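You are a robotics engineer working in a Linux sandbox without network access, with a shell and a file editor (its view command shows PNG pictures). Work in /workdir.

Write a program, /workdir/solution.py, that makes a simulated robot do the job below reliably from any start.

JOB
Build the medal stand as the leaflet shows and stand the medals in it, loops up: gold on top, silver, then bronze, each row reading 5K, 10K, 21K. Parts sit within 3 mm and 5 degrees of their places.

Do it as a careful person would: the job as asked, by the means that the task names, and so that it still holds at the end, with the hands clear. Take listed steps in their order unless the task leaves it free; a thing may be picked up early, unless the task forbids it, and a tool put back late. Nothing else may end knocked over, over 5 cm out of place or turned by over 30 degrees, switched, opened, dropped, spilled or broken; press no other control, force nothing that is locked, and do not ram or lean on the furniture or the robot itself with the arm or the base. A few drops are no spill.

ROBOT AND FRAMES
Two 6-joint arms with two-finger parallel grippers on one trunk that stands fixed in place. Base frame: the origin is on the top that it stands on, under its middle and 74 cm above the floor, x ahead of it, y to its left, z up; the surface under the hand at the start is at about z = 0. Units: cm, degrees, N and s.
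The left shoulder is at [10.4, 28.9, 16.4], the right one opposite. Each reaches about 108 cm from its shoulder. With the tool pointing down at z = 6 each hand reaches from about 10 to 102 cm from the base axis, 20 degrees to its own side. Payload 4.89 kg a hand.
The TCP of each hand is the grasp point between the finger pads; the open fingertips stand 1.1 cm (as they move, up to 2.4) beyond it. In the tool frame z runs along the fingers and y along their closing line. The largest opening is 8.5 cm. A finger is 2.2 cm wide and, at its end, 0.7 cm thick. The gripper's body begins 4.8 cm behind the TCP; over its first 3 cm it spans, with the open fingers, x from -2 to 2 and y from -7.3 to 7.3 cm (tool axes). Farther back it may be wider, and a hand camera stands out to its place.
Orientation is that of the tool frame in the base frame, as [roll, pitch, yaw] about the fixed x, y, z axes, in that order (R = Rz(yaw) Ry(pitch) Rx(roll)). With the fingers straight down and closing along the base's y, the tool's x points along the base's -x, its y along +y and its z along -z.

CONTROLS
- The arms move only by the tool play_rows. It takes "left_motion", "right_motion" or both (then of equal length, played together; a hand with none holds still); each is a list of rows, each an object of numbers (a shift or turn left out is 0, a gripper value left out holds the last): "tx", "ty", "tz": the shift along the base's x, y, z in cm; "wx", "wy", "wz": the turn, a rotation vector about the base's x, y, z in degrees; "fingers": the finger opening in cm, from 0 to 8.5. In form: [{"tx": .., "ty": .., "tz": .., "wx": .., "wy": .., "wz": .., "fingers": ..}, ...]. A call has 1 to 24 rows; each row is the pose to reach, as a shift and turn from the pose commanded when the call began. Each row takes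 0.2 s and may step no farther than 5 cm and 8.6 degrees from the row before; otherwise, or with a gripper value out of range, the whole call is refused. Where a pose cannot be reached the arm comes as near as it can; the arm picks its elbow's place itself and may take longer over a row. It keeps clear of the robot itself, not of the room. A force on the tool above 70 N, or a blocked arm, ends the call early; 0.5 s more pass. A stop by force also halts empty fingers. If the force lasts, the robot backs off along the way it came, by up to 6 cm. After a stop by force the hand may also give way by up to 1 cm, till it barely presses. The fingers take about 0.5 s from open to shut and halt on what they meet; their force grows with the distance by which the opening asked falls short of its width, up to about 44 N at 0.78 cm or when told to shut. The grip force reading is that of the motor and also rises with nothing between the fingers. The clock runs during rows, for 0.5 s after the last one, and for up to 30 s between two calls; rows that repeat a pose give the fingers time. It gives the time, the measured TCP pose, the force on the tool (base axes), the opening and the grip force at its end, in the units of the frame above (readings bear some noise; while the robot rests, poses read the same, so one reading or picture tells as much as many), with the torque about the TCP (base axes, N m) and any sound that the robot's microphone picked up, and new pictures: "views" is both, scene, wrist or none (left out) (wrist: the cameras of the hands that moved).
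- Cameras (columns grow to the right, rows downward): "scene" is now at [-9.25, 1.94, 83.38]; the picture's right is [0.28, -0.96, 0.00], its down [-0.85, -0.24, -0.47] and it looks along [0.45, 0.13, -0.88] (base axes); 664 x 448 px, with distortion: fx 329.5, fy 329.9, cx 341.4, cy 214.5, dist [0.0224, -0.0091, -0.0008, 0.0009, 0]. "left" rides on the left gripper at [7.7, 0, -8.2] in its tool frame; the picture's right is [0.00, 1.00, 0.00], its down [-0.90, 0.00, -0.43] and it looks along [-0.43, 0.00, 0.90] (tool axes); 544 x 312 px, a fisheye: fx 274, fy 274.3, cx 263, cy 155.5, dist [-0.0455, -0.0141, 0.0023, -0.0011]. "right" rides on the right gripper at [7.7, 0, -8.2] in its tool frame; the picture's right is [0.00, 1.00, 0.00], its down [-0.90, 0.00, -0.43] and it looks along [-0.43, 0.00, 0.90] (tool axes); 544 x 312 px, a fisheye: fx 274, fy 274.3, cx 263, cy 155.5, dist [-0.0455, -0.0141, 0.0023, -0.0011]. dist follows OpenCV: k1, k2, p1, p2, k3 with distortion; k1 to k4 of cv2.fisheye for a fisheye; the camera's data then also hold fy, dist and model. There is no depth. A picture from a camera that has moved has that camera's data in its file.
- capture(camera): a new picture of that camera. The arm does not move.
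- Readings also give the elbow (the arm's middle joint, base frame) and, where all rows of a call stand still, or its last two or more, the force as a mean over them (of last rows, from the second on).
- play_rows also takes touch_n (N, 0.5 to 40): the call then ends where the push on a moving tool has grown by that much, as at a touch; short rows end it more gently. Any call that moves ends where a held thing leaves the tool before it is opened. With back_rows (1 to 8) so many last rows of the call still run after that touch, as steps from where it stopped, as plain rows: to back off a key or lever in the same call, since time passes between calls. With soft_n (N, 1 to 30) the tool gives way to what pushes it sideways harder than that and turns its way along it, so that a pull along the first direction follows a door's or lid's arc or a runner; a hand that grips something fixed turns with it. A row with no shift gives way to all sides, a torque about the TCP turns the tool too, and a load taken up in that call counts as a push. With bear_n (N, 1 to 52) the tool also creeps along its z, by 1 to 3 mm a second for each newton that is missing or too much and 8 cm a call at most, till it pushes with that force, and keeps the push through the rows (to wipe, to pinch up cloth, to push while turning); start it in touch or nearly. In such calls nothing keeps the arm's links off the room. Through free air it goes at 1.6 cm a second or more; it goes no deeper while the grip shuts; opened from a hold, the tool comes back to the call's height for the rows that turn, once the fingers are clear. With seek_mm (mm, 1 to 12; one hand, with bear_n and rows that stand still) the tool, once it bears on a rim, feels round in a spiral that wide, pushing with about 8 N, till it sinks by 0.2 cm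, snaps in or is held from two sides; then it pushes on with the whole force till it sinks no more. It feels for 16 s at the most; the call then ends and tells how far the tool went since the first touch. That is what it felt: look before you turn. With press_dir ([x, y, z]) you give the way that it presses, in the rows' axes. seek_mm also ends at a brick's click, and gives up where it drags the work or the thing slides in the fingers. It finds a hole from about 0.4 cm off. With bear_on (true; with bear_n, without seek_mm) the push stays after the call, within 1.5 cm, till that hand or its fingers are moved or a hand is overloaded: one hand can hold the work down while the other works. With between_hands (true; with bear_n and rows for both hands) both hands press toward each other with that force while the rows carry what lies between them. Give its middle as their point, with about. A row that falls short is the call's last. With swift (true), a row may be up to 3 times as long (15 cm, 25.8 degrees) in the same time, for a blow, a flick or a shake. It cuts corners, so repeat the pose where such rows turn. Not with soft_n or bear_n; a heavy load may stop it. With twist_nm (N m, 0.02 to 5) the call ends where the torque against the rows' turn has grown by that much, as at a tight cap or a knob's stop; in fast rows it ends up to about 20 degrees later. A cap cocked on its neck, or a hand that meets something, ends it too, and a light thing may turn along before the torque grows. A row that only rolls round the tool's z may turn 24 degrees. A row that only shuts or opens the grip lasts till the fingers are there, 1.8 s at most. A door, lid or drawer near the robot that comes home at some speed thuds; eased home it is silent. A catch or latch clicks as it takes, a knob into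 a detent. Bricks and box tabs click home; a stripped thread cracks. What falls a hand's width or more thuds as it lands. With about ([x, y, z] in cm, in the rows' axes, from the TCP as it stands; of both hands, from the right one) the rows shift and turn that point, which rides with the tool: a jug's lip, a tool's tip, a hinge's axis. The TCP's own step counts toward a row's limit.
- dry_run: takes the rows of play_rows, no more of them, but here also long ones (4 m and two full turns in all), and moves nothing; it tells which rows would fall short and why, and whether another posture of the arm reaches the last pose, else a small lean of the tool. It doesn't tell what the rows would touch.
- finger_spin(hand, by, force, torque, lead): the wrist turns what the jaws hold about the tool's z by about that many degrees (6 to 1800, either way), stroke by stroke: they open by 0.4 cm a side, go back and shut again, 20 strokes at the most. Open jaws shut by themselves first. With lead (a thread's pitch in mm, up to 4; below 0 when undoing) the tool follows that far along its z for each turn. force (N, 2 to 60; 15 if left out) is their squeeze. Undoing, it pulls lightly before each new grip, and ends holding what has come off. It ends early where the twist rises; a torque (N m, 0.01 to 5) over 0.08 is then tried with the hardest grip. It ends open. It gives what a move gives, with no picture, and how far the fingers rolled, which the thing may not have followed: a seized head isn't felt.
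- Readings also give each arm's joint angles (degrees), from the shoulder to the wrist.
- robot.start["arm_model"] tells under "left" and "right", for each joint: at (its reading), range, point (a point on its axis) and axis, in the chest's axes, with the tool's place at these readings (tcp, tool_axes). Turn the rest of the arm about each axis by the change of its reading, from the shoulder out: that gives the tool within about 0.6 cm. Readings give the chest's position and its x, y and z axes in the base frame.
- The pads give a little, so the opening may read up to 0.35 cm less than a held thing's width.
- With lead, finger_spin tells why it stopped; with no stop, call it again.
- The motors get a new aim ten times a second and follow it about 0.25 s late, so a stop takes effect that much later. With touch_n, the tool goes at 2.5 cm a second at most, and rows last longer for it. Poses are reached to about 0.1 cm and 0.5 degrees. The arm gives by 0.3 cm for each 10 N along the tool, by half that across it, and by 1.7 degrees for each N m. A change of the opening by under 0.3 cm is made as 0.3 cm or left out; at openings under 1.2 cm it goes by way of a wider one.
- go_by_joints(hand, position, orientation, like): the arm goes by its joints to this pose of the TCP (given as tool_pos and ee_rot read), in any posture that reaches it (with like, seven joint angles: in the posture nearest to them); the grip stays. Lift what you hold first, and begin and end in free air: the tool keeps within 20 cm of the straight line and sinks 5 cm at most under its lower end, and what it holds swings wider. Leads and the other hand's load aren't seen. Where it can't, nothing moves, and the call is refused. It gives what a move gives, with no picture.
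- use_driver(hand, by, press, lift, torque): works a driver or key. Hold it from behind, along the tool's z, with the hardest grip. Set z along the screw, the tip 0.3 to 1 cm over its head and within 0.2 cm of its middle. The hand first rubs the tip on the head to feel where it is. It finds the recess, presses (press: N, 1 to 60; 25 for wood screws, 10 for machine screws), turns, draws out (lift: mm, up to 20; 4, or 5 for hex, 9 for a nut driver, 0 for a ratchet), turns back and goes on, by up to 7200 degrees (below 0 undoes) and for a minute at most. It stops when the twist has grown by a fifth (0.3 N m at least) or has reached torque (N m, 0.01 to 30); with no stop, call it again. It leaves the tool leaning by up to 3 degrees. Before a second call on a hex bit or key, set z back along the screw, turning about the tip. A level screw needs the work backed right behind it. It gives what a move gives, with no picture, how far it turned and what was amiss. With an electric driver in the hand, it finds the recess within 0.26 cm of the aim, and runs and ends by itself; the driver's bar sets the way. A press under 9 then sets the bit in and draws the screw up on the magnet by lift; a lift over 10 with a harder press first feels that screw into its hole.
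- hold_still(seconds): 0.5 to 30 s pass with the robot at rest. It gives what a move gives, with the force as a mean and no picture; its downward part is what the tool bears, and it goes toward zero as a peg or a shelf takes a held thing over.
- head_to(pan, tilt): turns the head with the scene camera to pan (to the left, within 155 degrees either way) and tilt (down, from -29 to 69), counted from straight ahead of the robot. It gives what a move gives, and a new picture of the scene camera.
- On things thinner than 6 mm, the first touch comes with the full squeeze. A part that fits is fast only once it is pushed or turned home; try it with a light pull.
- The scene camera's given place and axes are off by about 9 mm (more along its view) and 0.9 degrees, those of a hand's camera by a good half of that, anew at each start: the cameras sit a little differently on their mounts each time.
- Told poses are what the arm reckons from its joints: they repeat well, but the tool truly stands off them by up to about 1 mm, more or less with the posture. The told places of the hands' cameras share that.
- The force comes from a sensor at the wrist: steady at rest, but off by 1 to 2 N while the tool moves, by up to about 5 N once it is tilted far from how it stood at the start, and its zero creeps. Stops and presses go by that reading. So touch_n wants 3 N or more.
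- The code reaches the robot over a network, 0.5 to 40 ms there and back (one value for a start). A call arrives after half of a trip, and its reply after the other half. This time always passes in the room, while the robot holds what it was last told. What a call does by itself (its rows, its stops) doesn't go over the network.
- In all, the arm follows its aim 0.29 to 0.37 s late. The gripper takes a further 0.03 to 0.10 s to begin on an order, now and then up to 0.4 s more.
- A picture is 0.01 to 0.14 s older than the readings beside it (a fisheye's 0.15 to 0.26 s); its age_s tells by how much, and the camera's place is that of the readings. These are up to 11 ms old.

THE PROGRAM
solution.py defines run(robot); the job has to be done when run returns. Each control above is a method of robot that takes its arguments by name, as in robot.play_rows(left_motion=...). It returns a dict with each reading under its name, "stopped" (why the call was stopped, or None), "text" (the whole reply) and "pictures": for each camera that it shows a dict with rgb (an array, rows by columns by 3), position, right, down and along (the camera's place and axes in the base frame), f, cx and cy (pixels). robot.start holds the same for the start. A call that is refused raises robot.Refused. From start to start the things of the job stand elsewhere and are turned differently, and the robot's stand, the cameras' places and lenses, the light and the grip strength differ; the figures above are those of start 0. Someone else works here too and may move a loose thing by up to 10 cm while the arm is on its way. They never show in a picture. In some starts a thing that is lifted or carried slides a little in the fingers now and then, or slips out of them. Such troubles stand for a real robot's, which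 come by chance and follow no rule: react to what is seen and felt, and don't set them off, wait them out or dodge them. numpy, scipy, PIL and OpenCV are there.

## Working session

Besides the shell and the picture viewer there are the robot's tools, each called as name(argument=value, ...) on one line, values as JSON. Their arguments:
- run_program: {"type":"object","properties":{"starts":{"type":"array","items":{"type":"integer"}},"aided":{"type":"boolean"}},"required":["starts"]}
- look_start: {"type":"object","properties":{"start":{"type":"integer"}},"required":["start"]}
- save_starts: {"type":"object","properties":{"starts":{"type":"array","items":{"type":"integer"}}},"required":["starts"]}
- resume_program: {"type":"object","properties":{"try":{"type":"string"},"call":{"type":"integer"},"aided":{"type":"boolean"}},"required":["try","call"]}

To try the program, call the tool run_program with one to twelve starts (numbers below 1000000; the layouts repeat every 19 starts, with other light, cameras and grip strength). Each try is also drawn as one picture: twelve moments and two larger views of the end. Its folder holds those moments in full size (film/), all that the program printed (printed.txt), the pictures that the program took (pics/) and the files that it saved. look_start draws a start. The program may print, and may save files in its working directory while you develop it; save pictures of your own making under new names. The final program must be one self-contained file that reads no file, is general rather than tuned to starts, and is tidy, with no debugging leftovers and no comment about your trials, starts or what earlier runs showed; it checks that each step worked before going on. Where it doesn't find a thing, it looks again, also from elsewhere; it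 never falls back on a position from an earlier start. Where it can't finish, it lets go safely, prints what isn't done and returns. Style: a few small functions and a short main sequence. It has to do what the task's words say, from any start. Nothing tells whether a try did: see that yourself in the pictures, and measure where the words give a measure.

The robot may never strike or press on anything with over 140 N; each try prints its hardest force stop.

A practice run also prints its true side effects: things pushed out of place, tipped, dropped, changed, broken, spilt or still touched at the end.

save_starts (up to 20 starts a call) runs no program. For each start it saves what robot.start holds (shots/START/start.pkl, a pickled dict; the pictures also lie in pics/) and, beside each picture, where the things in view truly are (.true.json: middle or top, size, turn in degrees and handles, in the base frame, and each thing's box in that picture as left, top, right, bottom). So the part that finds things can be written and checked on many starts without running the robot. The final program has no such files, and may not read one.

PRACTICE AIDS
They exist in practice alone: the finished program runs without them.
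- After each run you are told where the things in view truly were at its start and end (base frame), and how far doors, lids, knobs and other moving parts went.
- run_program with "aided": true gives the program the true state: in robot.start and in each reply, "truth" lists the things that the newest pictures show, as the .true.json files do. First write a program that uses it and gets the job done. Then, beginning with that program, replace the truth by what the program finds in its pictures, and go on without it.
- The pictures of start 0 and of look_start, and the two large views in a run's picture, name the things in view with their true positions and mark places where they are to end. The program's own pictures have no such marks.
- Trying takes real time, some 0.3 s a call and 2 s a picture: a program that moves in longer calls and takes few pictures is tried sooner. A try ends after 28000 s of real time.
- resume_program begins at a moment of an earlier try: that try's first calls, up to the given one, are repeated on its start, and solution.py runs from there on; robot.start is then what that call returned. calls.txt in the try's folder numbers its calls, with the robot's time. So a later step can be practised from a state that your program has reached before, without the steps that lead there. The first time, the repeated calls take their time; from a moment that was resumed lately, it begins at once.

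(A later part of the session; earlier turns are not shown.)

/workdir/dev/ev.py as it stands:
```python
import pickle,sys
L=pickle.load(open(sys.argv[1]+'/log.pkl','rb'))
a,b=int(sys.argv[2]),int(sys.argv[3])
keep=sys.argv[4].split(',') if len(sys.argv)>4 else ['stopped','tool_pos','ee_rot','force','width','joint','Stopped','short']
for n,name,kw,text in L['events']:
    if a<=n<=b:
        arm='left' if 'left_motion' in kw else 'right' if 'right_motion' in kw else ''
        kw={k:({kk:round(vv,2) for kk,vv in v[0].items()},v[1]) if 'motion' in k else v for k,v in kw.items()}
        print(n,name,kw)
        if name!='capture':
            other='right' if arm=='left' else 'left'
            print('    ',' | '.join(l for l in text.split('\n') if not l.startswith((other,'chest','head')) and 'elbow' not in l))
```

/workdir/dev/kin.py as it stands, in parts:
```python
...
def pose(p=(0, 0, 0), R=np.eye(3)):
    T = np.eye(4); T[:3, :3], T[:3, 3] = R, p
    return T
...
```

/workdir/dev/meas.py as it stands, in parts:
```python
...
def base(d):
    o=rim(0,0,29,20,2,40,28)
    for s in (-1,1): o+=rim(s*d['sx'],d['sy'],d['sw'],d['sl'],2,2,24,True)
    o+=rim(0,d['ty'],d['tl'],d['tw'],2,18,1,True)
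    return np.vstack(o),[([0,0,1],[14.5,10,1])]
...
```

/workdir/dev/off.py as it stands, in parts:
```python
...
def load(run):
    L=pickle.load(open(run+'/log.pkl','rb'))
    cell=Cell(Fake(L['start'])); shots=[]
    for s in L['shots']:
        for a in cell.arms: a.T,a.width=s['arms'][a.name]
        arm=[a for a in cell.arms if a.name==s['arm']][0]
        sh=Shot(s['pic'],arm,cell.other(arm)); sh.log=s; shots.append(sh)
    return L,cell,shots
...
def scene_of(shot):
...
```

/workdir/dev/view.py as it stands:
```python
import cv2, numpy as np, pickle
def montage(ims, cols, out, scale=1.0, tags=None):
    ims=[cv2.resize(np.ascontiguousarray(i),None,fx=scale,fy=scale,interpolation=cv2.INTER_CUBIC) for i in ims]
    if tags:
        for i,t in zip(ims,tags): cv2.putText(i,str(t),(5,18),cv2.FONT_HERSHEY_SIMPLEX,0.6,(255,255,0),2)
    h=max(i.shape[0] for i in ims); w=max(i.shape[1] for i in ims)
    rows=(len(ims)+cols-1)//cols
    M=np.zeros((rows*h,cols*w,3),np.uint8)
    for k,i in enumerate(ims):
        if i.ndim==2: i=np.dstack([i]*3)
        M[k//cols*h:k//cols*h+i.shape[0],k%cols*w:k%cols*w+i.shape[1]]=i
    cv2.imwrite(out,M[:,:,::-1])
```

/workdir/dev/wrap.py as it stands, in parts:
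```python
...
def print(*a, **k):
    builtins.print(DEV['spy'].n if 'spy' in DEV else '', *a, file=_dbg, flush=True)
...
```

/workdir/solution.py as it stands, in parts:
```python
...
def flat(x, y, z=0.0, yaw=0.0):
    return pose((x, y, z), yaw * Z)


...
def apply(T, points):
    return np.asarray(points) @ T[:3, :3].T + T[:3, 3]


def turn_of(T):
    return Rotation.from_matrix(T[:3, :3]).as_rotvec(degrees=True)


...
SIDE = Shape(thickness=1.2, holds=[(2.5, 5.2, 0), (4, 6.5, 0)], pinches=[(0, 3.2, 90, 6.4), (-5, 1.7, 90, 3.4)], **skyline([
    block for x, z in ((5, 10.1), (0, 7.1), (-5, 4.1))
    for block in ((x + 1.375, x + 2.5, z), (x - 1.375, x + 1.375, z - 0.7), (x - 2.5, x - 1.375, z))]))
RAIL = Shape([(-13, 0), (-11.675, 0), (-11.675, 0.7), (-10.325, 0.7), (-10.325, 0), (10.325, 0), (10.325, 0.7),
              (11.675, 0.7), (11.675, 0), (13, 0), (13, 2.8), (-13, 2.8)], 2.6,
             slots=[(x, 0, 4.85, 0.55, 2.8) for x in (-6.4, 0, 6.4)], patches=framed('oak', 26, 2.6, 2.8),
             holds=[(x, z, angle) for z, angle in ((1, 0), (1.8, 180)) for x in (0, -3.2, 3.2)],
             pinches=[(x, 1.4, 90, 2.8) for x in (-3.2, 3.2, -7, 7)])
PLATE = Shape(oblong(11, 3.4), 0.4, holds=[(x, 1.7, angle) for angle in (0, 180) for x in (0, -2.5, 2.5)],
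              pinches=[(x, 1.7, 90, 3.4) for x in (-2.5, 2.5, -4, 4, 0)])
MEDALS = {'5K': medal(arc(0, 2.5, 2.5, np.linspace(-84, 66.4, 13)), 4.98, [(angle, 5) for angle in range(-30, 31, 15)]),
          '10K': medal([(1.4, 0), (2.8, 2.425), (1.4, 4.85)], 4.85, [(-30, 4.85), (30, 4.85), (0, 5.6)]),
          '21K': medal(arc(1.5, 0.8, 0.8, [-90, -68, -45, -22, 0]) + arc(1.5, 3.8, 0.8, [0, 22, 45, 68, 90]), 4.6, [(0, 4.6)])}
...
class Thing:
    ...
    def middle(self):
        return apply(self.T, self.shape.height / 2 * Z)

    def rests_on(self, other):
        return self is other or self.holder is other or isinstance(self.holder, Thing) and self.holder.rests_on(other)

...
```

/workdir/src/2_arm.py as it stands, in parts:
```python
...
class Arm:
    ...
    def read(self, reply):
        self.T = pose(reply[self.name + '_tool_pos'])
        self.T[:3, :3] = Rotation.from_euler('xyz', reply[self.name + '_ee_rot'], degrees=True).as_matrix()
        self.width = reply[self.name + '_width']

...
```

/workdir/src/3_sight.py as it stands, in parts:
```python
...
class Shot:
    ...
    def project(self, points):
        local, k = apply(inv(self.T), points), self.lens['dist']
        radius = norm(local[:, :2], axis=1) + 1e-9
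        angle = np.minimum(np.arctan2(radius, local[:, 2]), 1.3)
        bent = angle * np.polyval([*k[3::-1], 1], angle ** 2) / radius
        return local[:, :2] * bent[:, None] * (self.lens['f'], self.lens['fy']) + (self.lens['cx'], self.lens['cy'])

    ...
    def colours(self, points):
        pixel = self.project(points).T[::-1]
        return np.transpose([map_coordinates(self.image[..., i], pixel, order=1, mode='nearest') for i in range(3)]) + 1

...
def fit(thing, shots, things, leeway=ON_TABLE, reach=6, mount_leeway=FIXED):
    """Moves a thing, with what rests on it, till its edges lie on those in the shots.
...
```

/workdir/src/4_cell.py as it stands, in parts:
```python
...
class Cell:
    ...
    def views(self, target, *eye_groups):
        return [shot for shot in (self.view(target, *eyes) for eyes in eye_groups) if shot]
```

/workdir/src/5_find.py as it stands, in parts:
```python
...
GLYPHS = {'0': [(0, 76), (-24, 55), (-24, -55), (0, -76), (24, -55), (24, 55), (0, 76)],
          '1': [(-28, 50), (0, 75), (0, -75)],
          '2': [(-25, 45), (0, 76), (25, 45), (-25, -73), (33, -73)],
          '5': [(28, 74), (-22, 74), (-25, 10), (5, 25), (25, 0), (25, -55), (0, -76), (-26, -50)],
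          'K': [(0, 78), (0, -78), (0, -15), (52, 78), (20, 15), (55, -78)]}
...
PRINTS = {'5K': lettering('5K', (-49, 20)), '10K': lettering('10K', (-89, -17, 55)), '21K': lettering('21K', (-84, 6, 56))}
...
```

View /workdir/pics/m.png

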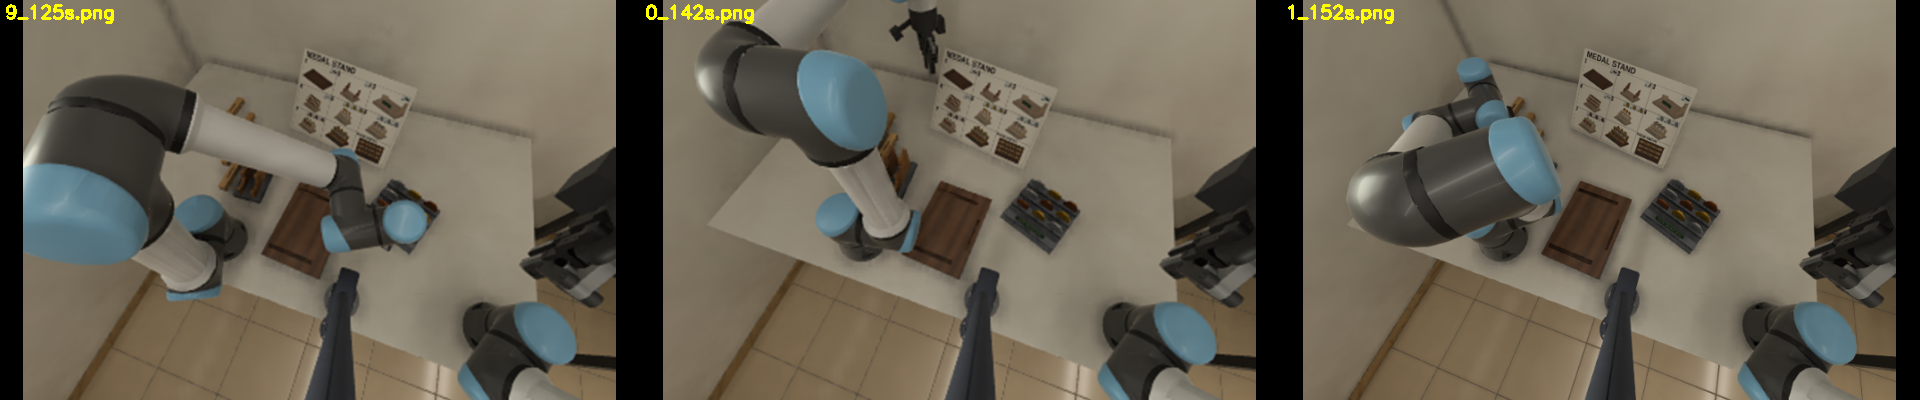

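```bash
cd /workdir && cat > dev/drops.py <<'E'
exec(open('/workdir/dev/off.py').read())
def cases(runs):
    out=[]
    for r in runs:
        L,cell,shots=load(r); d={}
        for s in shots:
            t=s.log['tag']
            if t and t[0] in('wide','close'): d.setdefault(t[1],{}).setdefault(t[0],[]).append(s)
        for name,v in d.items():
            if 'close' in v:
                c=v['close'][0].log['tag'][2]
                tr=min(v['close'][0].log['truth'],key=lambda t:norm(np.array(t['centre'])-c))
                out.append(dict(run=r,name=name,cell=cell,truth=tr,c=c,**v))
    return out
if __name__=='__main__':
    C=cases(sorted(glob.glob('/workdir/runs/010_*')))
    ims=[];tags=[]
    for i,c in enumerate(C):
        print(i,c['run'][-7:],c['name'],c['c'],c['truth']['tilt'],c['truth']['foot_top_z'],'spot off %.1f'%norm((c['wide'][0].log['tag'][2]-c['c'])[:2]),len(c['wide']),len(c['close']))
        for s in c['close'][:3]:
            s.arm.mount=s.log['mount']
            p=s.project(c['c'][None])[0]; ims.append(cv2.getRectSubPix(s.lens['rgb'],(130,130),tuple(map(float,p)))); tags.append(i)
        for _ in range(3-len(c['close'])): ims.append(np.zeros((130,130,3),np.uint8)); tags.append('')
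    montage([(255*(i/255.)**0.7).astype(np.uint8) for i in ims],12,'pics/m.png',1.2,tags)
E
python3 dev/drops.py; for s in 8 9; do grep -B4 -A3 -i -E "slip|left the" runs/009_start$s/dbg.txt | head -12; done
```

```text
0 _start0 gold 10K medal [26.3 19.1  2.2] 90 [2.0, 2.4] spot off 2.3 3 3
1 _start0 silver 10K medal [25.  12.8  4.8] 8 [2.0, 7.6] spot off 2.0 3 3
2 _start0 silver 21K medal [23.1 -6.8  3.3] 0 [0.6, 5.9] spot off 0.1 3 3
3 _start0 bronze 10K medal [26.2  1.8  1.5] 71 [-0.5, 3.5] spot off 1.5 3 3
4 start11 gold 5K medal [37.1  2.1 10.6] 80 [7.7, 13.5] spot off 5.3 3 3
5 start11 silver 21K medal [ 25.8 -12.5   3.3] 4 [0.6, 5.9] spot off 0.2 3 3
6 start11 bronze 5K medal [ 25.7 -18.9   3.5] 0 [0.6, 6.4] spot off 0.0 3 3
7 start11 bronze 21K medal [32.   1.7  7.7] 0 [5.0, 10.3] spot off 0.2 3 3
8 start12 gold 21K medal [ 33.2 -19.1   3.3] 0 [0.6, 5.9] spot off 8.3 3 3
9 start12 silver 10K medal [ 29.9 -13.5   2.3] 90 [2.1, 2.5] spot off 8.0 3 3
10 start12 silver 21K medal [ 24.9 -12.8   2.5] 95 [2.1, 2.9] spot off 10.3 3 3
11 start12 bronze 21K medal [29.   4.1  7.7] 4 [5.0, 10.3] spot off 0.3 3 3
12 start13 gold 10K medal [42.1  7.2  4.7] 15 [2.0, 7.5] spot off 5.3 3 3
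13 start13 silver 21K medal [40.6 14.1 10.7] 0 [8.0, 13.3] spot off 0.2 3 3
14 start13 bronze 5K medal [30.9  6.1  4.8] 27 [1.2, 8.3] spot off 2.8 3 3
15 start13 bronze 21K medal [46.2 -2.4  0.2] 90 [0.0, 0.4] spot off 12.6 3 3
16 start14 silver 21K medal [35.7 -0.8  0.2] 90 [0.0, 0.4] spot off 8.1 3 3
17 start14 bronze 5K medal [ 21.8 -17.9   3.4] 45 [-0.4, 7.1] spot off 6.3 3 3
18 start14 bronze 10K medal [29.8  8.6  4.8] 12 [2.0, 7.5] spot off 2.1 3 3
19 start14 bronze 21K medal [39.3  2.3  1.5] 83 [-0.1, 3.0] spot off 8.9 3 3
20 start15 title plate [ 18.1 -35.6   2.3] 0 [0.6, 4.0] spot off 0.1 3 3
21 start16 gold 21K medal [ 30.6 -13.1   1.3] 65 [0.0, 2.6] spot off 2.2 3 3
22 start16 silver 21K medal [ 35.9 -24.3   2.2] 58 [0.6, 3.8] spot off 5.0 3 3
23 start16 bronze 10K medal [ 40.9 -27.7   2.3] 90 [2.1, 2.5] spot off 0.6 3 3
24 start16 bronze 21K medal [ 13.8 -32.5   0.2] 90 [0.0, 0.4] spot off 31.5 3 3
25 start17 gold 21K medal [ 30.2 -11.5   4.6] 136 [1.1, 8.0] spot off 9.0 3 3
26 start17 silver 5K medal [ 37.6 -26.5   0.2] 90 [0.0, 0.4] spot off 2.0 3 3grep: runs/009_start8/dbg.txt: No such file or directory
grep: runs/009_start9/dbg.txt: No such file or directory
```

View /workdir/pics/m.png

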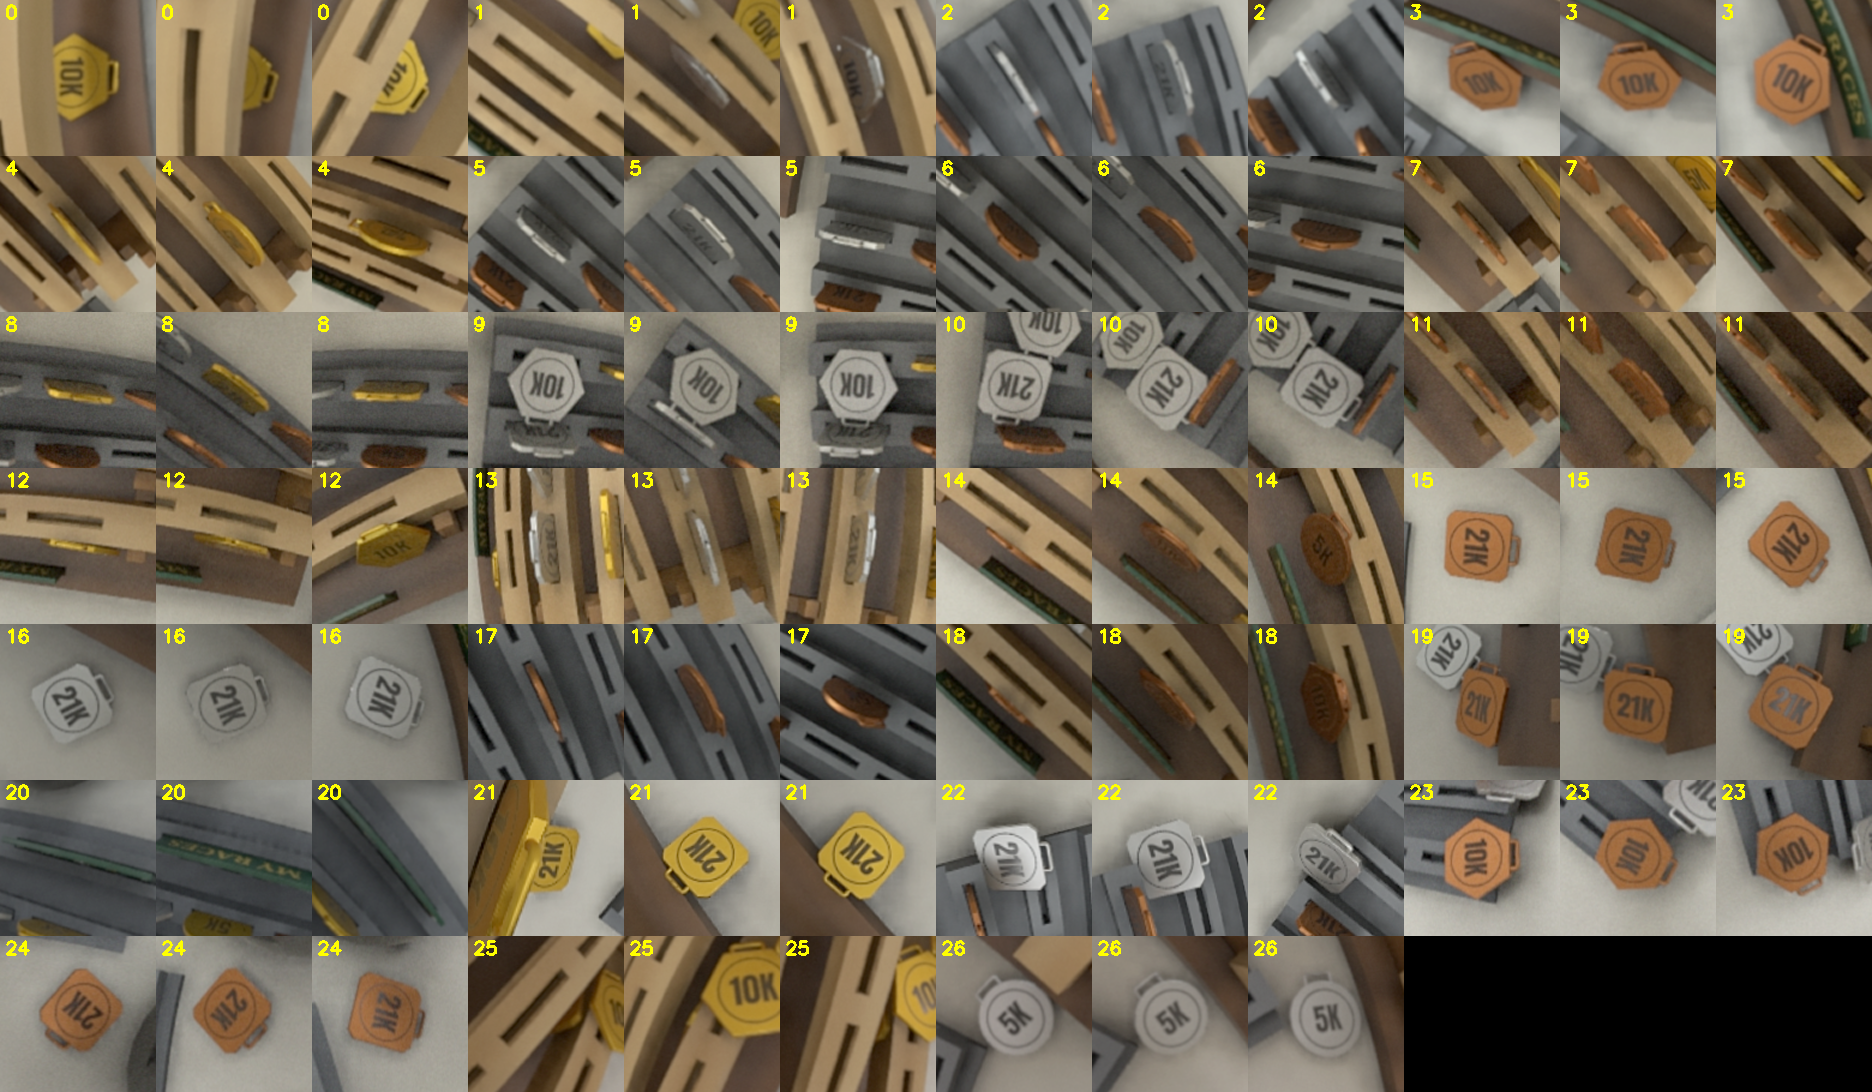

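```bash
cd /workdir && tail -12 runs/009_start8/printed.txt | cut -c1-200; python3 dev/ev.py runs/009_start8 224 228 | cut -c1-420; tail -12 runs/009_start9/printed.txt| cut -c1-200;  python3 dev/ev.py runs/009_start9 110 113 | cut -c1-420; grep -h -E "slid" runs/010_*/dbg.txt | awk '$3>0.15' ; grep -c -E " take" runs/010_*/dbg.txt;  grep -E "slid" runs/010_*/dbg.txt | awk '$4>0.15 || $3>0.15'; ls runs/008_start8 runs/008_start9
```

```text
224 play_rows {'left_motion': ({'tx': 0.0, 'ty': 0.0, 'tz': 0.0, 'wx': -0.0, 'wy': 0.0, 'wz': 0.0, 'fingers': 0}, 2)}
     clock: 407.5 | left_tool_pos: [40.56, -29.88, 6.17] | left_ee_rot: [179.7, -0.3, -116.8] | left_force: [0.7, -0.8, 1.0] | left_mean force: [0.48, -0.74, 0.81] | left_torque: [0.1, 0.09, 0.0] | left_width: 0.39 | left_grip_force: 27.9 | left_joint angles: [54.5, 48.8, 0.0, 62.1, 110.8, 89.6, 117.7] | left joints allow a turn about the tool's z of: [290.0, -50.0]
225 play_rows {'left_motion': ({'tx': 0.0, 'ty': 0.0, 'tz': 3.0, 'wx': -0.0, 'wy': 0.0, 'wz': 0.0}, 5)}
     clock: 409.1 | left_tool_pos: [40.53, -29.86, 9.17] | left_ee_rot: [179.7, -0.3, -116.8] | left_force: [0.4, -0.2, -0.9] | left_torque: [0.03, 0.06, -0.02] | left_width: 0.39 | left_grip_force: 28.6 | left_joint angles: [54.5, 47.3, 0.0, 60.3, 107.5, 89.6, 117.7] | left joints allow a turn about the tool's z of: [290.0, -50.0]
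227 play_rows {'left_motion': ({'tx': -0.0, 'ty': 26.87, 'tz': 20.4, 'wx': -0.01, 'wy': -0.24, 'wz': -47.85}, 20)}
     clock: 413.4 | left_tool_pos: [41.54, -6.35, 30.19] | left_ee_rot: [179.9, -0.1, -158.6] | left_force: [0.3, -0.5, 0.1] | left_torque: [0.07, 0.05, 0.0] | left_width: 0.0 | left_grip_force: 25.3 | left_joint angles: [40.8, 12.9, 0.0, 82.1, 94.8, 90.0, 62.1] | left joints allow a turn about the tool's z of: [230.0, -110.0] | heard: thud | stopped in row 19 (left hand): the held thing left the tool; the commanded 












110 play_rows {'left_motion': ({'tx': 0.0, 'ty': 0.0, 'tz': 3.0, 'wx': 0.0, 'wy': 0.0, 'wz': -0.0}, 5)}
     clock: 206.8 | left_tool_pos: [19.85, -29.94, 7.76] | left_ee_rot: [179.9, 0.0, 86.0] | left_force: [-0.4, -0.7, -1.0] | left_torque: [0.08, -0.06, -0.03] | left_width: 0.4 | left_grip_force: 35.8 | left_joint angles: [68.6, 39.2, 0.0, 77.1, 116.4, 90.1, -25.4] | left joints allow a turn about the tool's z of: [150.0, -200.0]
112 play_rows {'left_motion': ({'tx': 2.15, 'ty': 15.3, 'tz': 0.92, 'wx': -0.01, 'wy': 0.08, 'wz': 88.37}, 20)}
     clock: 208.3 | left_tool_pos: [20.03, -29.48, 22.07] | left_ee_rot: [179.8, 0.3, 89.1] | left_force: [-0.2, -0.6, -0.6] | left_torque: [0.09, -0.05, -0.01] | left_width: 0.0 | left_grip_force: 27.9 | left_joint angles: [68.3, 32.3, 0.0, 66.6, 99.3, 90.1, -22.6] | left joints allow a turn about the tool's z of: [150.0, -190.0] | stopped in row 5 (left hand): the held thing left the tool; the commanded pose is now
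192  slid 0.42
197  slid 0.32
runs/010_start0/dbg.txt:15
runs/010_start1/dbg.txt:3
runs/010_start11/dbg.txt:15
runs/010_start12/dbg.txt:15
runs/010_start13/dbg.txt:15
runs/010_start14/dbg.txt:15
runs/010_start15/dbg.txt:6
runs/010_start16/dbg.txt:15
runs/010_start17/dbg.txt:11
runs/010_start5/dbg.txt:3
runs/010_start13/dbg.txt:192  slid 0.42
runs/010_start17/dbg.txt:197  slid 0.32
runs/008_start8:
calls.txt
film
film.png
log.pkl
pics
printed.txt
solution.py

runs/008_start9:
calls.txt
film
film.png
log.pkl
pics
printed.txt
solution.py
```

```bash
cd /workdir && cat > dev/t22.py <<'E'
exec(open('/workdir/dev/drops.py').read().split("if __name__")[0])
C=cases(sorted(glob.glob('/workdir/runs/010_*')))
ims=[]
for i in (26,9,23,15,16,24):
    c=C[i]; race=c['name'].split()[1]; s=c['close'][0]; s.arm.mount=s.log['mount']
    u,v=np.meshgrid(np.arange(-70,71)*0.05,np.arange(-70,71)*0.05)
    best=None
    page=cv2.resize(PRINTS[race],None,fx=2,fy=2)
    for yaw in range(0,360,2):
        T=flat(*(c['c']+0.2*Z),yaw)
        im=s.colours(apply(T,np.stack([u,-v,0*u],-1).reshape(-1,3))).reshape(141,141,3).astype(np.float32)
        m=cv2.matchTemplate(im.sum(2),page,cv2.TM_CCOEFF_NORMED)
        if best is None or m.max()>best[0]: best=m.max(),im,np.unravel_index(m.argmax(),m.shape),yaw
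    m,im,(r,cc),yaw=best; print(i,race,m,r+24,cc+30,yaw)
    im=cv2.resize(np.clip(im*1.3,0,255).astype(np.uint8),None,fx=2,fy=2,interpolation=cv2.INTER_CUBIC)
    ctr=(int((cc+30)*2),int((r+24)*2))
    cv2.drawMarker(im,ctr,(0,255,0),cv2.MARKER_CROSS,8)
    for a in range(0,360,45): cv2.circle(im,(int(ctr[0]+74*np.cos(np.radians(a))),int(ctr[1]+74*np.sin(np.radians(a)))),1,(255,0,0),-1)
    ims.append(im)
montage(ims,6,'pics/m.png',1)
E
python3 dev/t22.py
```

```text
26 5K 0.9455512 76 69 84
9 10K 0.9541812 78 70 98
23 10K 0.9615761 78 70 346
15 21K 0.9287864 77 73 304
16 21K 0.93569374 81 71 324
24 21K 0.85942745 78 69 30
```

View /workdir/pics/m.png

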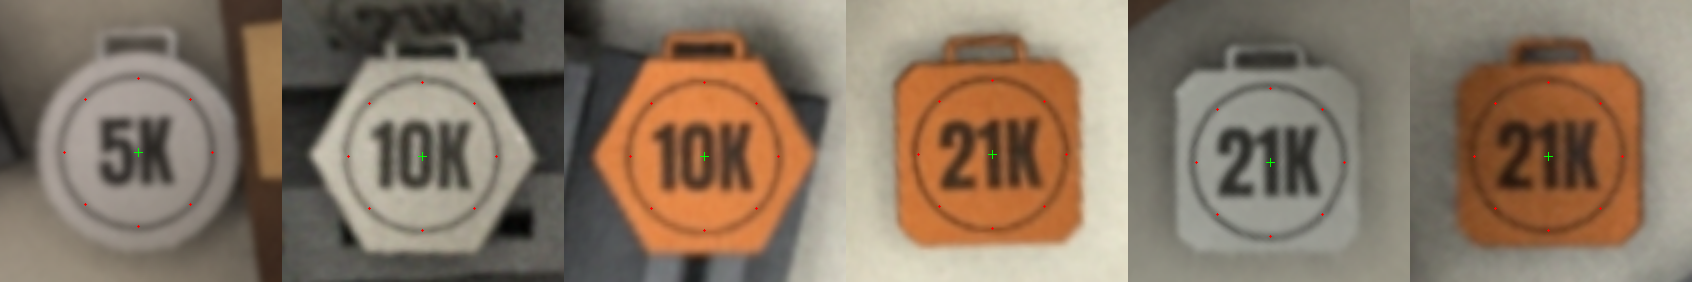

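```bash
cd /workdir && cat > dev/p1.py <<'E'
exec(open('/workdir/dev/drops.py').read().split("if __name__")[0])
import functools
def lettering(text, places, ring):
    page = np.zeros((450, 450), np.float32)
    for glyph, x in zip(text, places):
        cv2.polylines(page, [np.int32(GLYPHS[glyph]) * (1, -1) + (225 + x, 225)], False, 1, 22)
    cv2.circle(page, (225, 225), ring, 1, 8)
    return cv2.GaussianBlur(cv2.resize(page, (45, 45), interpolation=cv2.INTER_AREA), (0, 0), 0.9)
PRINT = {MEDALS['5K']: lettering('5K', (-49, 20), 202), MEDALS['10K']: lettering('10K', (-89, -17, 55), 195), MEDALS['21K']: lettering('21K', (-84, 6, 56),190)}
def ink_of(shot):
    if not hasattr(shot,'ink'):
        shade = np.log(shot.image.sum(2) + 30)
        shot.ink = np.minimum(cv2.morphologyEx(shade, cv2.MORPH_BLACKHAT, cv2.getStructuringElement(cv2.MORPH_ELLIPSE, (9, 9))), 0.6)
    return shot.ink
def ray(shot, pixel):
    offset = (np.array(pixel) - (shot.lens['cx'], shot.lens['cy'])) / shot.lens['f']
    angles = np.linspace(0, 1.3, 50)
    angle = np.interp(norm(offset), angles * np.polyval([*shot.lens['dist'][3::-1], 1], angles ** 2), angles)
    return shot.T @ pose(turn=np.cross(Z, np.r_[offset, 0]) * np.degrees(angle) / (norm(offset) + 1e-9))
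def centre(shape): return (shape.height - 0.7) / 2 * Z
def print_spots(shape, shot, distances, count=4):
    ink = ink_of(shot); best = np.zeros(ink.shape, np.float32); which = np.zeros(ink.shape, int); views = []
    slants = [pose()] + [pose(turn=slant * flat(0, 0, 0, b)[:3, 0]) for slant, n in ((35, 4), (50, 6), (60, 8)) for b in np.arange(n) * 180 / n]
    for far, slant in itertools.product(distances, slants):
        scale = shot.lens['f'] / far / 10
        size = 2 * int(22 * scale) + 1
        mask = None
        for spin in range(0, 360, 15):
            R = slant @ flat(0, 0, 0, spin); A = scale * R[:2, :2]
            M = np.c_[A, size // 2 - A @ (22, 22)]
            page = cv2.warpAffine(PRINT[shape], M, (size, size))
            if mask is None:
                mask = cv2.warpAffine(DISC, M, (size, size)); mask /= mask.sum()
                spread = np.sqrt(np.maximum(cv2.filter2D(ink ** 2, -1, mask) - cv2.filter2D(ink, -1, mask) ** 2, 0) + 0.02 ** 2)
            page -= (page * mask).sum()
            score = cv2.filter2D(ink, -1, page * mask / np.sqrt((page ** 2 * mask).sum())) / spread
            which[score > best] = len(views); best = np.maximum(best, score); views.append((far, R))
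    for _ in range(count):
        row, column = np.unravel_index(best.argmax(), best.shape)
        far, R = views[which[row, column]]
        mirror = np.diag([1, 1, -1, 1])
        for R in (R, mirror @ R @ mirror):
            yield best[row, column], ray(shot, (column, row)) @ flat(0, 0, far) @ R @ pose(turn=90 * X) @ pose(-centre(shape))
        cv2.circle(best, (int(column), int(row)), 15, 0, -1)
DISC = np.float32(norm(np.mgrid[-22:23, -22:23], axis=0) <= 21.5)
def print_score(shape, poses, shot):
    rows, columns = np.nonzero(DISC[::2, ::2]); rows, columns = rows * 2, columns * 2
    page = PRINT[shape][rows, columns]; page = (page - page.mean()) / page.std()
    eye = inv(poses) @ shot.T[:, 3]
    side = np.sign(eye[:, 1])[:, None]
    local = np.stack(np.broadcast_arrays(side * (22 - columns) / 10, 0.2 * side, centre(shape)[2] + (22 - rows) / 10), -1)
    points = local @ poses[:, :3, :3].transpose(0, 2, 1) + poses[:, None, :3, 3]
    ink = cv2.remap(ink_of(shot), np.float32(shot.project(points.reshape(-1, 3))).reshape(len(poses), -1, 2), None, cv2.INTER_LINEAR)
    return (ink * page).mean(1) / np.sqrt(ink.var(1) + 0.02 ** 2) * (np.abs(eye[:, 1]) > 0.25 * norm(eye[:, :3], axis=1))
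RNG = np.random.default_rng(0)
def jiggled(poses, pivot, spread):
    step = RNG.normal(size=(len(poses), 6)) * spread
    D = np.tile(np.eye(4), (len(poses), 1, 1))
    D[:, :3, :3] = Rotation.from_rotvec(step[:, 3:], degrees=True).as_matrix()
    D[:, :3, 3] = step[:, :3] + pivot - D[:, :3, :3] @ pivot
    return poses @ D
def climb(score, poses, pivot, spread, rounds=14, keep=20):
    for k in range(rounds):
        poses = poses[np.argsort(-score(poses))[:keep]]
        poses = np.r_[poses, jiggled(np.repeat(poses, 12, 0), pivot, np.multiply(spread, 0.85 ** k))]
    s = score(poses)
    return s.max(), poses[s.argmax()]
def find_print(shape, shots, known, spot):
    found = []
    for shot in shots:
        far = norm(shot.T[:3, 3] - spot)
        for match, T in print_spots(shape, shot, far * np.array([0.72, 0.86, 1.03, 1.23])):
            c = apply(T, centre(shape)); eye = shot.T[:3, 3]
            if all(norm(shot.project(np.array([c])) - shot.project(np.array([k]))) > 12 for k in known):
                found.append((match, T, (c - eye)))
    found.sort(key=lambda f: -f[0])
    score = lambda poses: sum(np.maximum(print_score(shape, poses, s), 0) ** 2 for s in shots)
    res = []
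    for match, T, d in found[:6]:
        poses = np.array([pose(d * t) @ T for t in np.linspace(-0.25, 0.25, 150)])
        poses = np.r_[poses, jiggled(np.repeat(poses, 4, 0), centre(shape), [0.05] * 3 + [6] * 3)]
        res.append((*climb(score, poses, centre(shape), [0.15] * 3 + [8] * 3), match))
    return sorted(res, key=lambda r: -r[0])
if __name__=='__main__':
  C=cases(sorted(glob.glob('/workdir/runs/010_*')))
  for i in eval(sys.argv[1]):
    c=C[i]; shape=shp(c['name'])
    if shape is PLATE: continue
    shots=c[sys.argv[2]]; things=scene_of(shots[0]); t0=time.time()
    for s in shots: s.arm.mount=s.log['mount']
    known=[apply(t.T,centre(shape)) for t in things if t.shape is shape]
    res=find_print(shape,shots,known,shots[0].log['tag'][2])
    sc,T,m=res[0]; e=apply(T,shape.height/2*Z)-c['c']
    print(i,c['name'],'score %.2f first %.2f'%(sc,m),[round(float(print_score(shape,T[None],s)[0]),2) for s in shots],'err',e.round(1),'tilt %.0f/%.0f'%(np.degrees(np.arccos(T[2,2])),c['truth']['tilt']),'others',[round(r[0],2) for r in res[1:] if norm(r[1][:3,3]-T[:3,3])>2][:2],'%.0fs'%(time.time()-t0),flush=True)
E
export OMP_NUM_THREADS=1 OPENBLAS_NUM_THREADS=1; (python3 dev/p1.py "range(0,13)" wide > /tmp/a.txt 2>&1 &  python3 dev/p1.py "range(13,27)" wide > /tmp/b.txt 2>&1; wait); cat /tmp/a.txt /tmp/b.txt
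```

```text
0 gold 10K medal score 1.26 first 0.75 [0.79, 0.11, 0.8] err [-0.1  0.1  0.1] tilt 95/90 others [np.float32(0.82), np.float32(0.68)] 40s
1 silver 10K medal score 1.26 first 0.68 [0.8, 0.28, 0.74] err [ 1.2  6.4 -2.5] tilt 106/8 others [np.float32(1.01), np.float32(1.01)] 40s
2 silver 21K medal score 0.57 first 0.61 [0.45, 0.61, 0.0] err [-30.7   9.8   7.5] tilt 95/0 others [np.float32(0.57), np.float32(0.55)] 42s
3 bronze 10K medal score 1.56 first 0.76 [0.67, 0.69, 0.8] err [-0.1 -0.   0.1] tilt 63/71 others [np.float32(0.81), np.float32(0.74)] 43s
4 gold 5K medal score 0.69 first 0.69 [0.58, 0.59, 0.0] err [28.3  2.6  4.3] tilt 140/80 others [np.float32(0.66), np.float32(0.63)] 41s
5 silver 21K medal score 0.77 first 0.61 [0.56, 0.54, 0.4] err [-0.2 -5.  -1.2] tilt 135/4 others [np.float32(0.61), np.float32(0.39)] 41s
6 bronze 5K medal score 0.59 first 0.66 [0.0, 0.61, 0.47] err [-32.9  18.    9.2] tilt 118/0 others [np.float32(0.54), np.float32(0.45)] 41s
7 bronze 21K medal score 0.60 first 0.62 [0.54, 0.55, 0.0] err [ -1.3 -10.5  -6.6] tilt 177/0 others [np.float32(0.59), np.float32(0.49)] 42s
8 gold 21K medal score 0.53 first 0.61 [0.36, 0.37, 0.51] err [-10.5   2.8  -1.1] tilt 65/0 others [np.float32(0.44), np.float32(0.44)] 40s
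9 silver 10K medal score 2.26 first 0.81 [0.87, 0.87, 0.87] err [0. 0. 0.] tilt 95/90 others [] 40s
10 silver 21K medal score 1.61 first 0.68 [0.78, 0.76, 0.65] err [ 5.1 -0.7 -0.1] tilt 91/95 others [np.float32(1.39), np.float32(1.21)] 40s
11 bronze 21K medal score 1.52 first 0.74 [0.26, 0.8, 0.9] err [ -4.1 -16.8  -5. ] tilt 98/4 others [np.float32(1.05), np.float32(0.76)] 39s
12 gold 10K medal score 0.62 first 0.70 [0.65, -0.1, 0.45] err [-19.5   2.9   0.3] tilt 126/15 others [np.float32(0.48), np.float32(0.48)] 38s
13 silver 21K medal score 0.55 first 0.64 [0.67, 0.32, -0.01] err [ 31.6 -25.5  -8.5] tilt 94/0 others [np.float32(0.52), np.float32(0.51)] 39s
14 bronze 5K medal score 0.81 first 0.70 [0.39, 0.46, 0.67] err [-2.7 23.4 -3.2] tilt 87/27 others [np.float32(0.59), np.float32(0.59)] 38s
15 bronze 21K medal score 2.17 first 0.77 [0.9, 0.85, 0.8] err [ 0.1 -0.   0.1] tilt 87/90 others [np.float32(0.33), np.float32(0.32)] 40s
16 silver 21K medal score 2.18 first 0.79 [0.86, 0.85, 0.85] err [-0.1 -0.1  0.2] tilt 88/90 others [] 40s
17 bronze 5K medal score 1.01 first 0.65 [0.63, 0.56, 0.55] err [ 0.7  2.1 -1.5] tilt 140/45 others [np.float32(0.94), np.float32(0.94)] 40s
18 bronze 10K medal score 1.55 first 0.72 [0.76, 0.72, 0.67] err [ 5.8 -9.5 -4.5] tilt 85/12 others [np.float32(0.74), np.float32(0.73)] 41s
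19 bronze 21K medal score 2.28 first 0.80 [0.88, 0.88, 0.86] err [-3.7 -3.2 -1.2] tilt 89/83 others [] 43s
21 gold 21K medal score 2.42 first 0.84 [0.91, 0.87, 0.91] err [-0.  0.  0.] tilt 64/65 others [] 43s
22 silver 21K medal score 2.42 first 0.77 [0.88, 0.92, 0.89] err [-5.3 11.2 -0.8] tilt 65/58 others [] 41s
23 bronze 10K medal score 1.36 first 0.76 [0.25, 0.78, 0.83] err [-0.1  0.   0.1] tilt 92/90 others [np.float32(1.24), np.float32(0.9)] 41s
24 bronze 21K medal score 1.55 first 0.82 [0.87, 0.12, 0.88] err [16.7 19.4  1.2] tilt 63/90 others [np.float32(0.7), np.float32(0.67)] 40s
25 gold 21K medal score 1.13 first 0.61 [0.71, 0.6, 0.52] err [-2.7 -3.2  2.6] tilt 109/136 others [np.float32(0.6), np.float32(0.5)] 40s
26 silver 5K medal score 2.02 first 0.86 [0.74, 0.87, 0.85] err [-0.1 -0.1  0.2] tilt 75/90 others [] 40s
```

```bash
cd /workdir && cat > dev/p2.py <<'E'
exec(open('/workdir/dev/p1.py').read().split("if __name__")[0])
for r in sys.argv[1:]:
    L,cell,shots=load(r)
    for s in shots:
        tag=s.log['tag']
        if not tag or tag[0]!='check': continue
        things=scene_of(s); base=things[0]
        cand=[t for t in things if t.name==tag[1] and t.rests_on(base)]
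        part=min(cand,key=lambda t:np.abs(s.project(t.middle[None])[0]-(263,110)).sum()) if len(cand)>1 else cand[0]
        if part.shape is RAIL: part=max(cand,key=lambda t:t.T[2,3])
        if part.shape is SIDE: part=cand[-1]
        b=base.place; m0=fit(base,[s],things,(0.5,0.5,0.2,0.5,0.5,2))
        before=part.place
        tr=min(s.log['truth'],key=lambda t:norm(np.array(t['centre'])-part.middle))
        ez=tr['centre'][2]-round((part.middle[2]-base.T[2,3]),2)
        extra=''
        if part.shape in PRINT:
            sc,T=climb(lambda P:print_score(part.shape,P,s),part.T[None],centre(part.shape),(0.1,0,0.1,0,5,0))
            D=inv(part.T)@T; extra='print %.2f'%sc+' spin %.1f'%turn_of(D)[1]+' c '+str((apply(D,centre(part.shape))-centre(part.shape)).round(2))
        m=fit(part,[s],things,(0.3,0.03,0.5,1,6,0.5),6)
        D=inv(before)@part.place; mid=part.shape.height/2*Z
        print(r[-2:],'%-18s'%part.name,'base %.2f'%m0,'m %.2f'%m,'d',(apply(D,mid)-mid).round(2),'spin %.1f'%turn_of(D)[1],'| true tilt',tr['tilt'],'(%.1f)'%tag[2],'dz %.2f'%ez,'|',extra,flush=True)
E
export OMP_NUM_THREADS=1 OPENBLAS_NUM_THREADS=1; (python3 dev/p2.py runs/010_start{0,11,12} > /tmp/a.txt 2>&1 &  python3 dev/p2.py runs/010_start{13,16,17} > /tmp/b.txt 2>&1; wait); cat /tmp/a.txt /tmp/b.txt | sed 's/ medal//; s/  */ /g'
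```

```text
Traceback (most recent call last):
 File "/workdir/dev/p2.py", line 1, in <module>
 exec(open('/workdir/dev/p1.py').read().split("if __name__")[0])
 ~~~~^^^^^^^^^^^^^^^^^^^^^^^^^^^^^^^^^^^^^^^^^^^^^^^^^^^^^^^^^^^
 File "<string>", line 1
 exec(open('/workdir/dev/drops.py').read().split("
 ^
SyntaxError: unterminated string literal (detected at line 1)
Traceback (most recent call last):
 File "/workdir/dev/p2.py", line 1, in <module>
 exec(open('/workdir/dev/p1.py').read().split("if __name__")[0])
 ~~~~^^^^^^^^^^^^^^^^^^^^^^^^^^^^^^^^^^^^^^^^^^^^^^^^^^^^^^^^^^^
 File "<string>", line 1
 exec(open('/workdir/dev/drops.py').read().split("
 ^
SyntaxError: unterminated string literal (detected at line 1)
```

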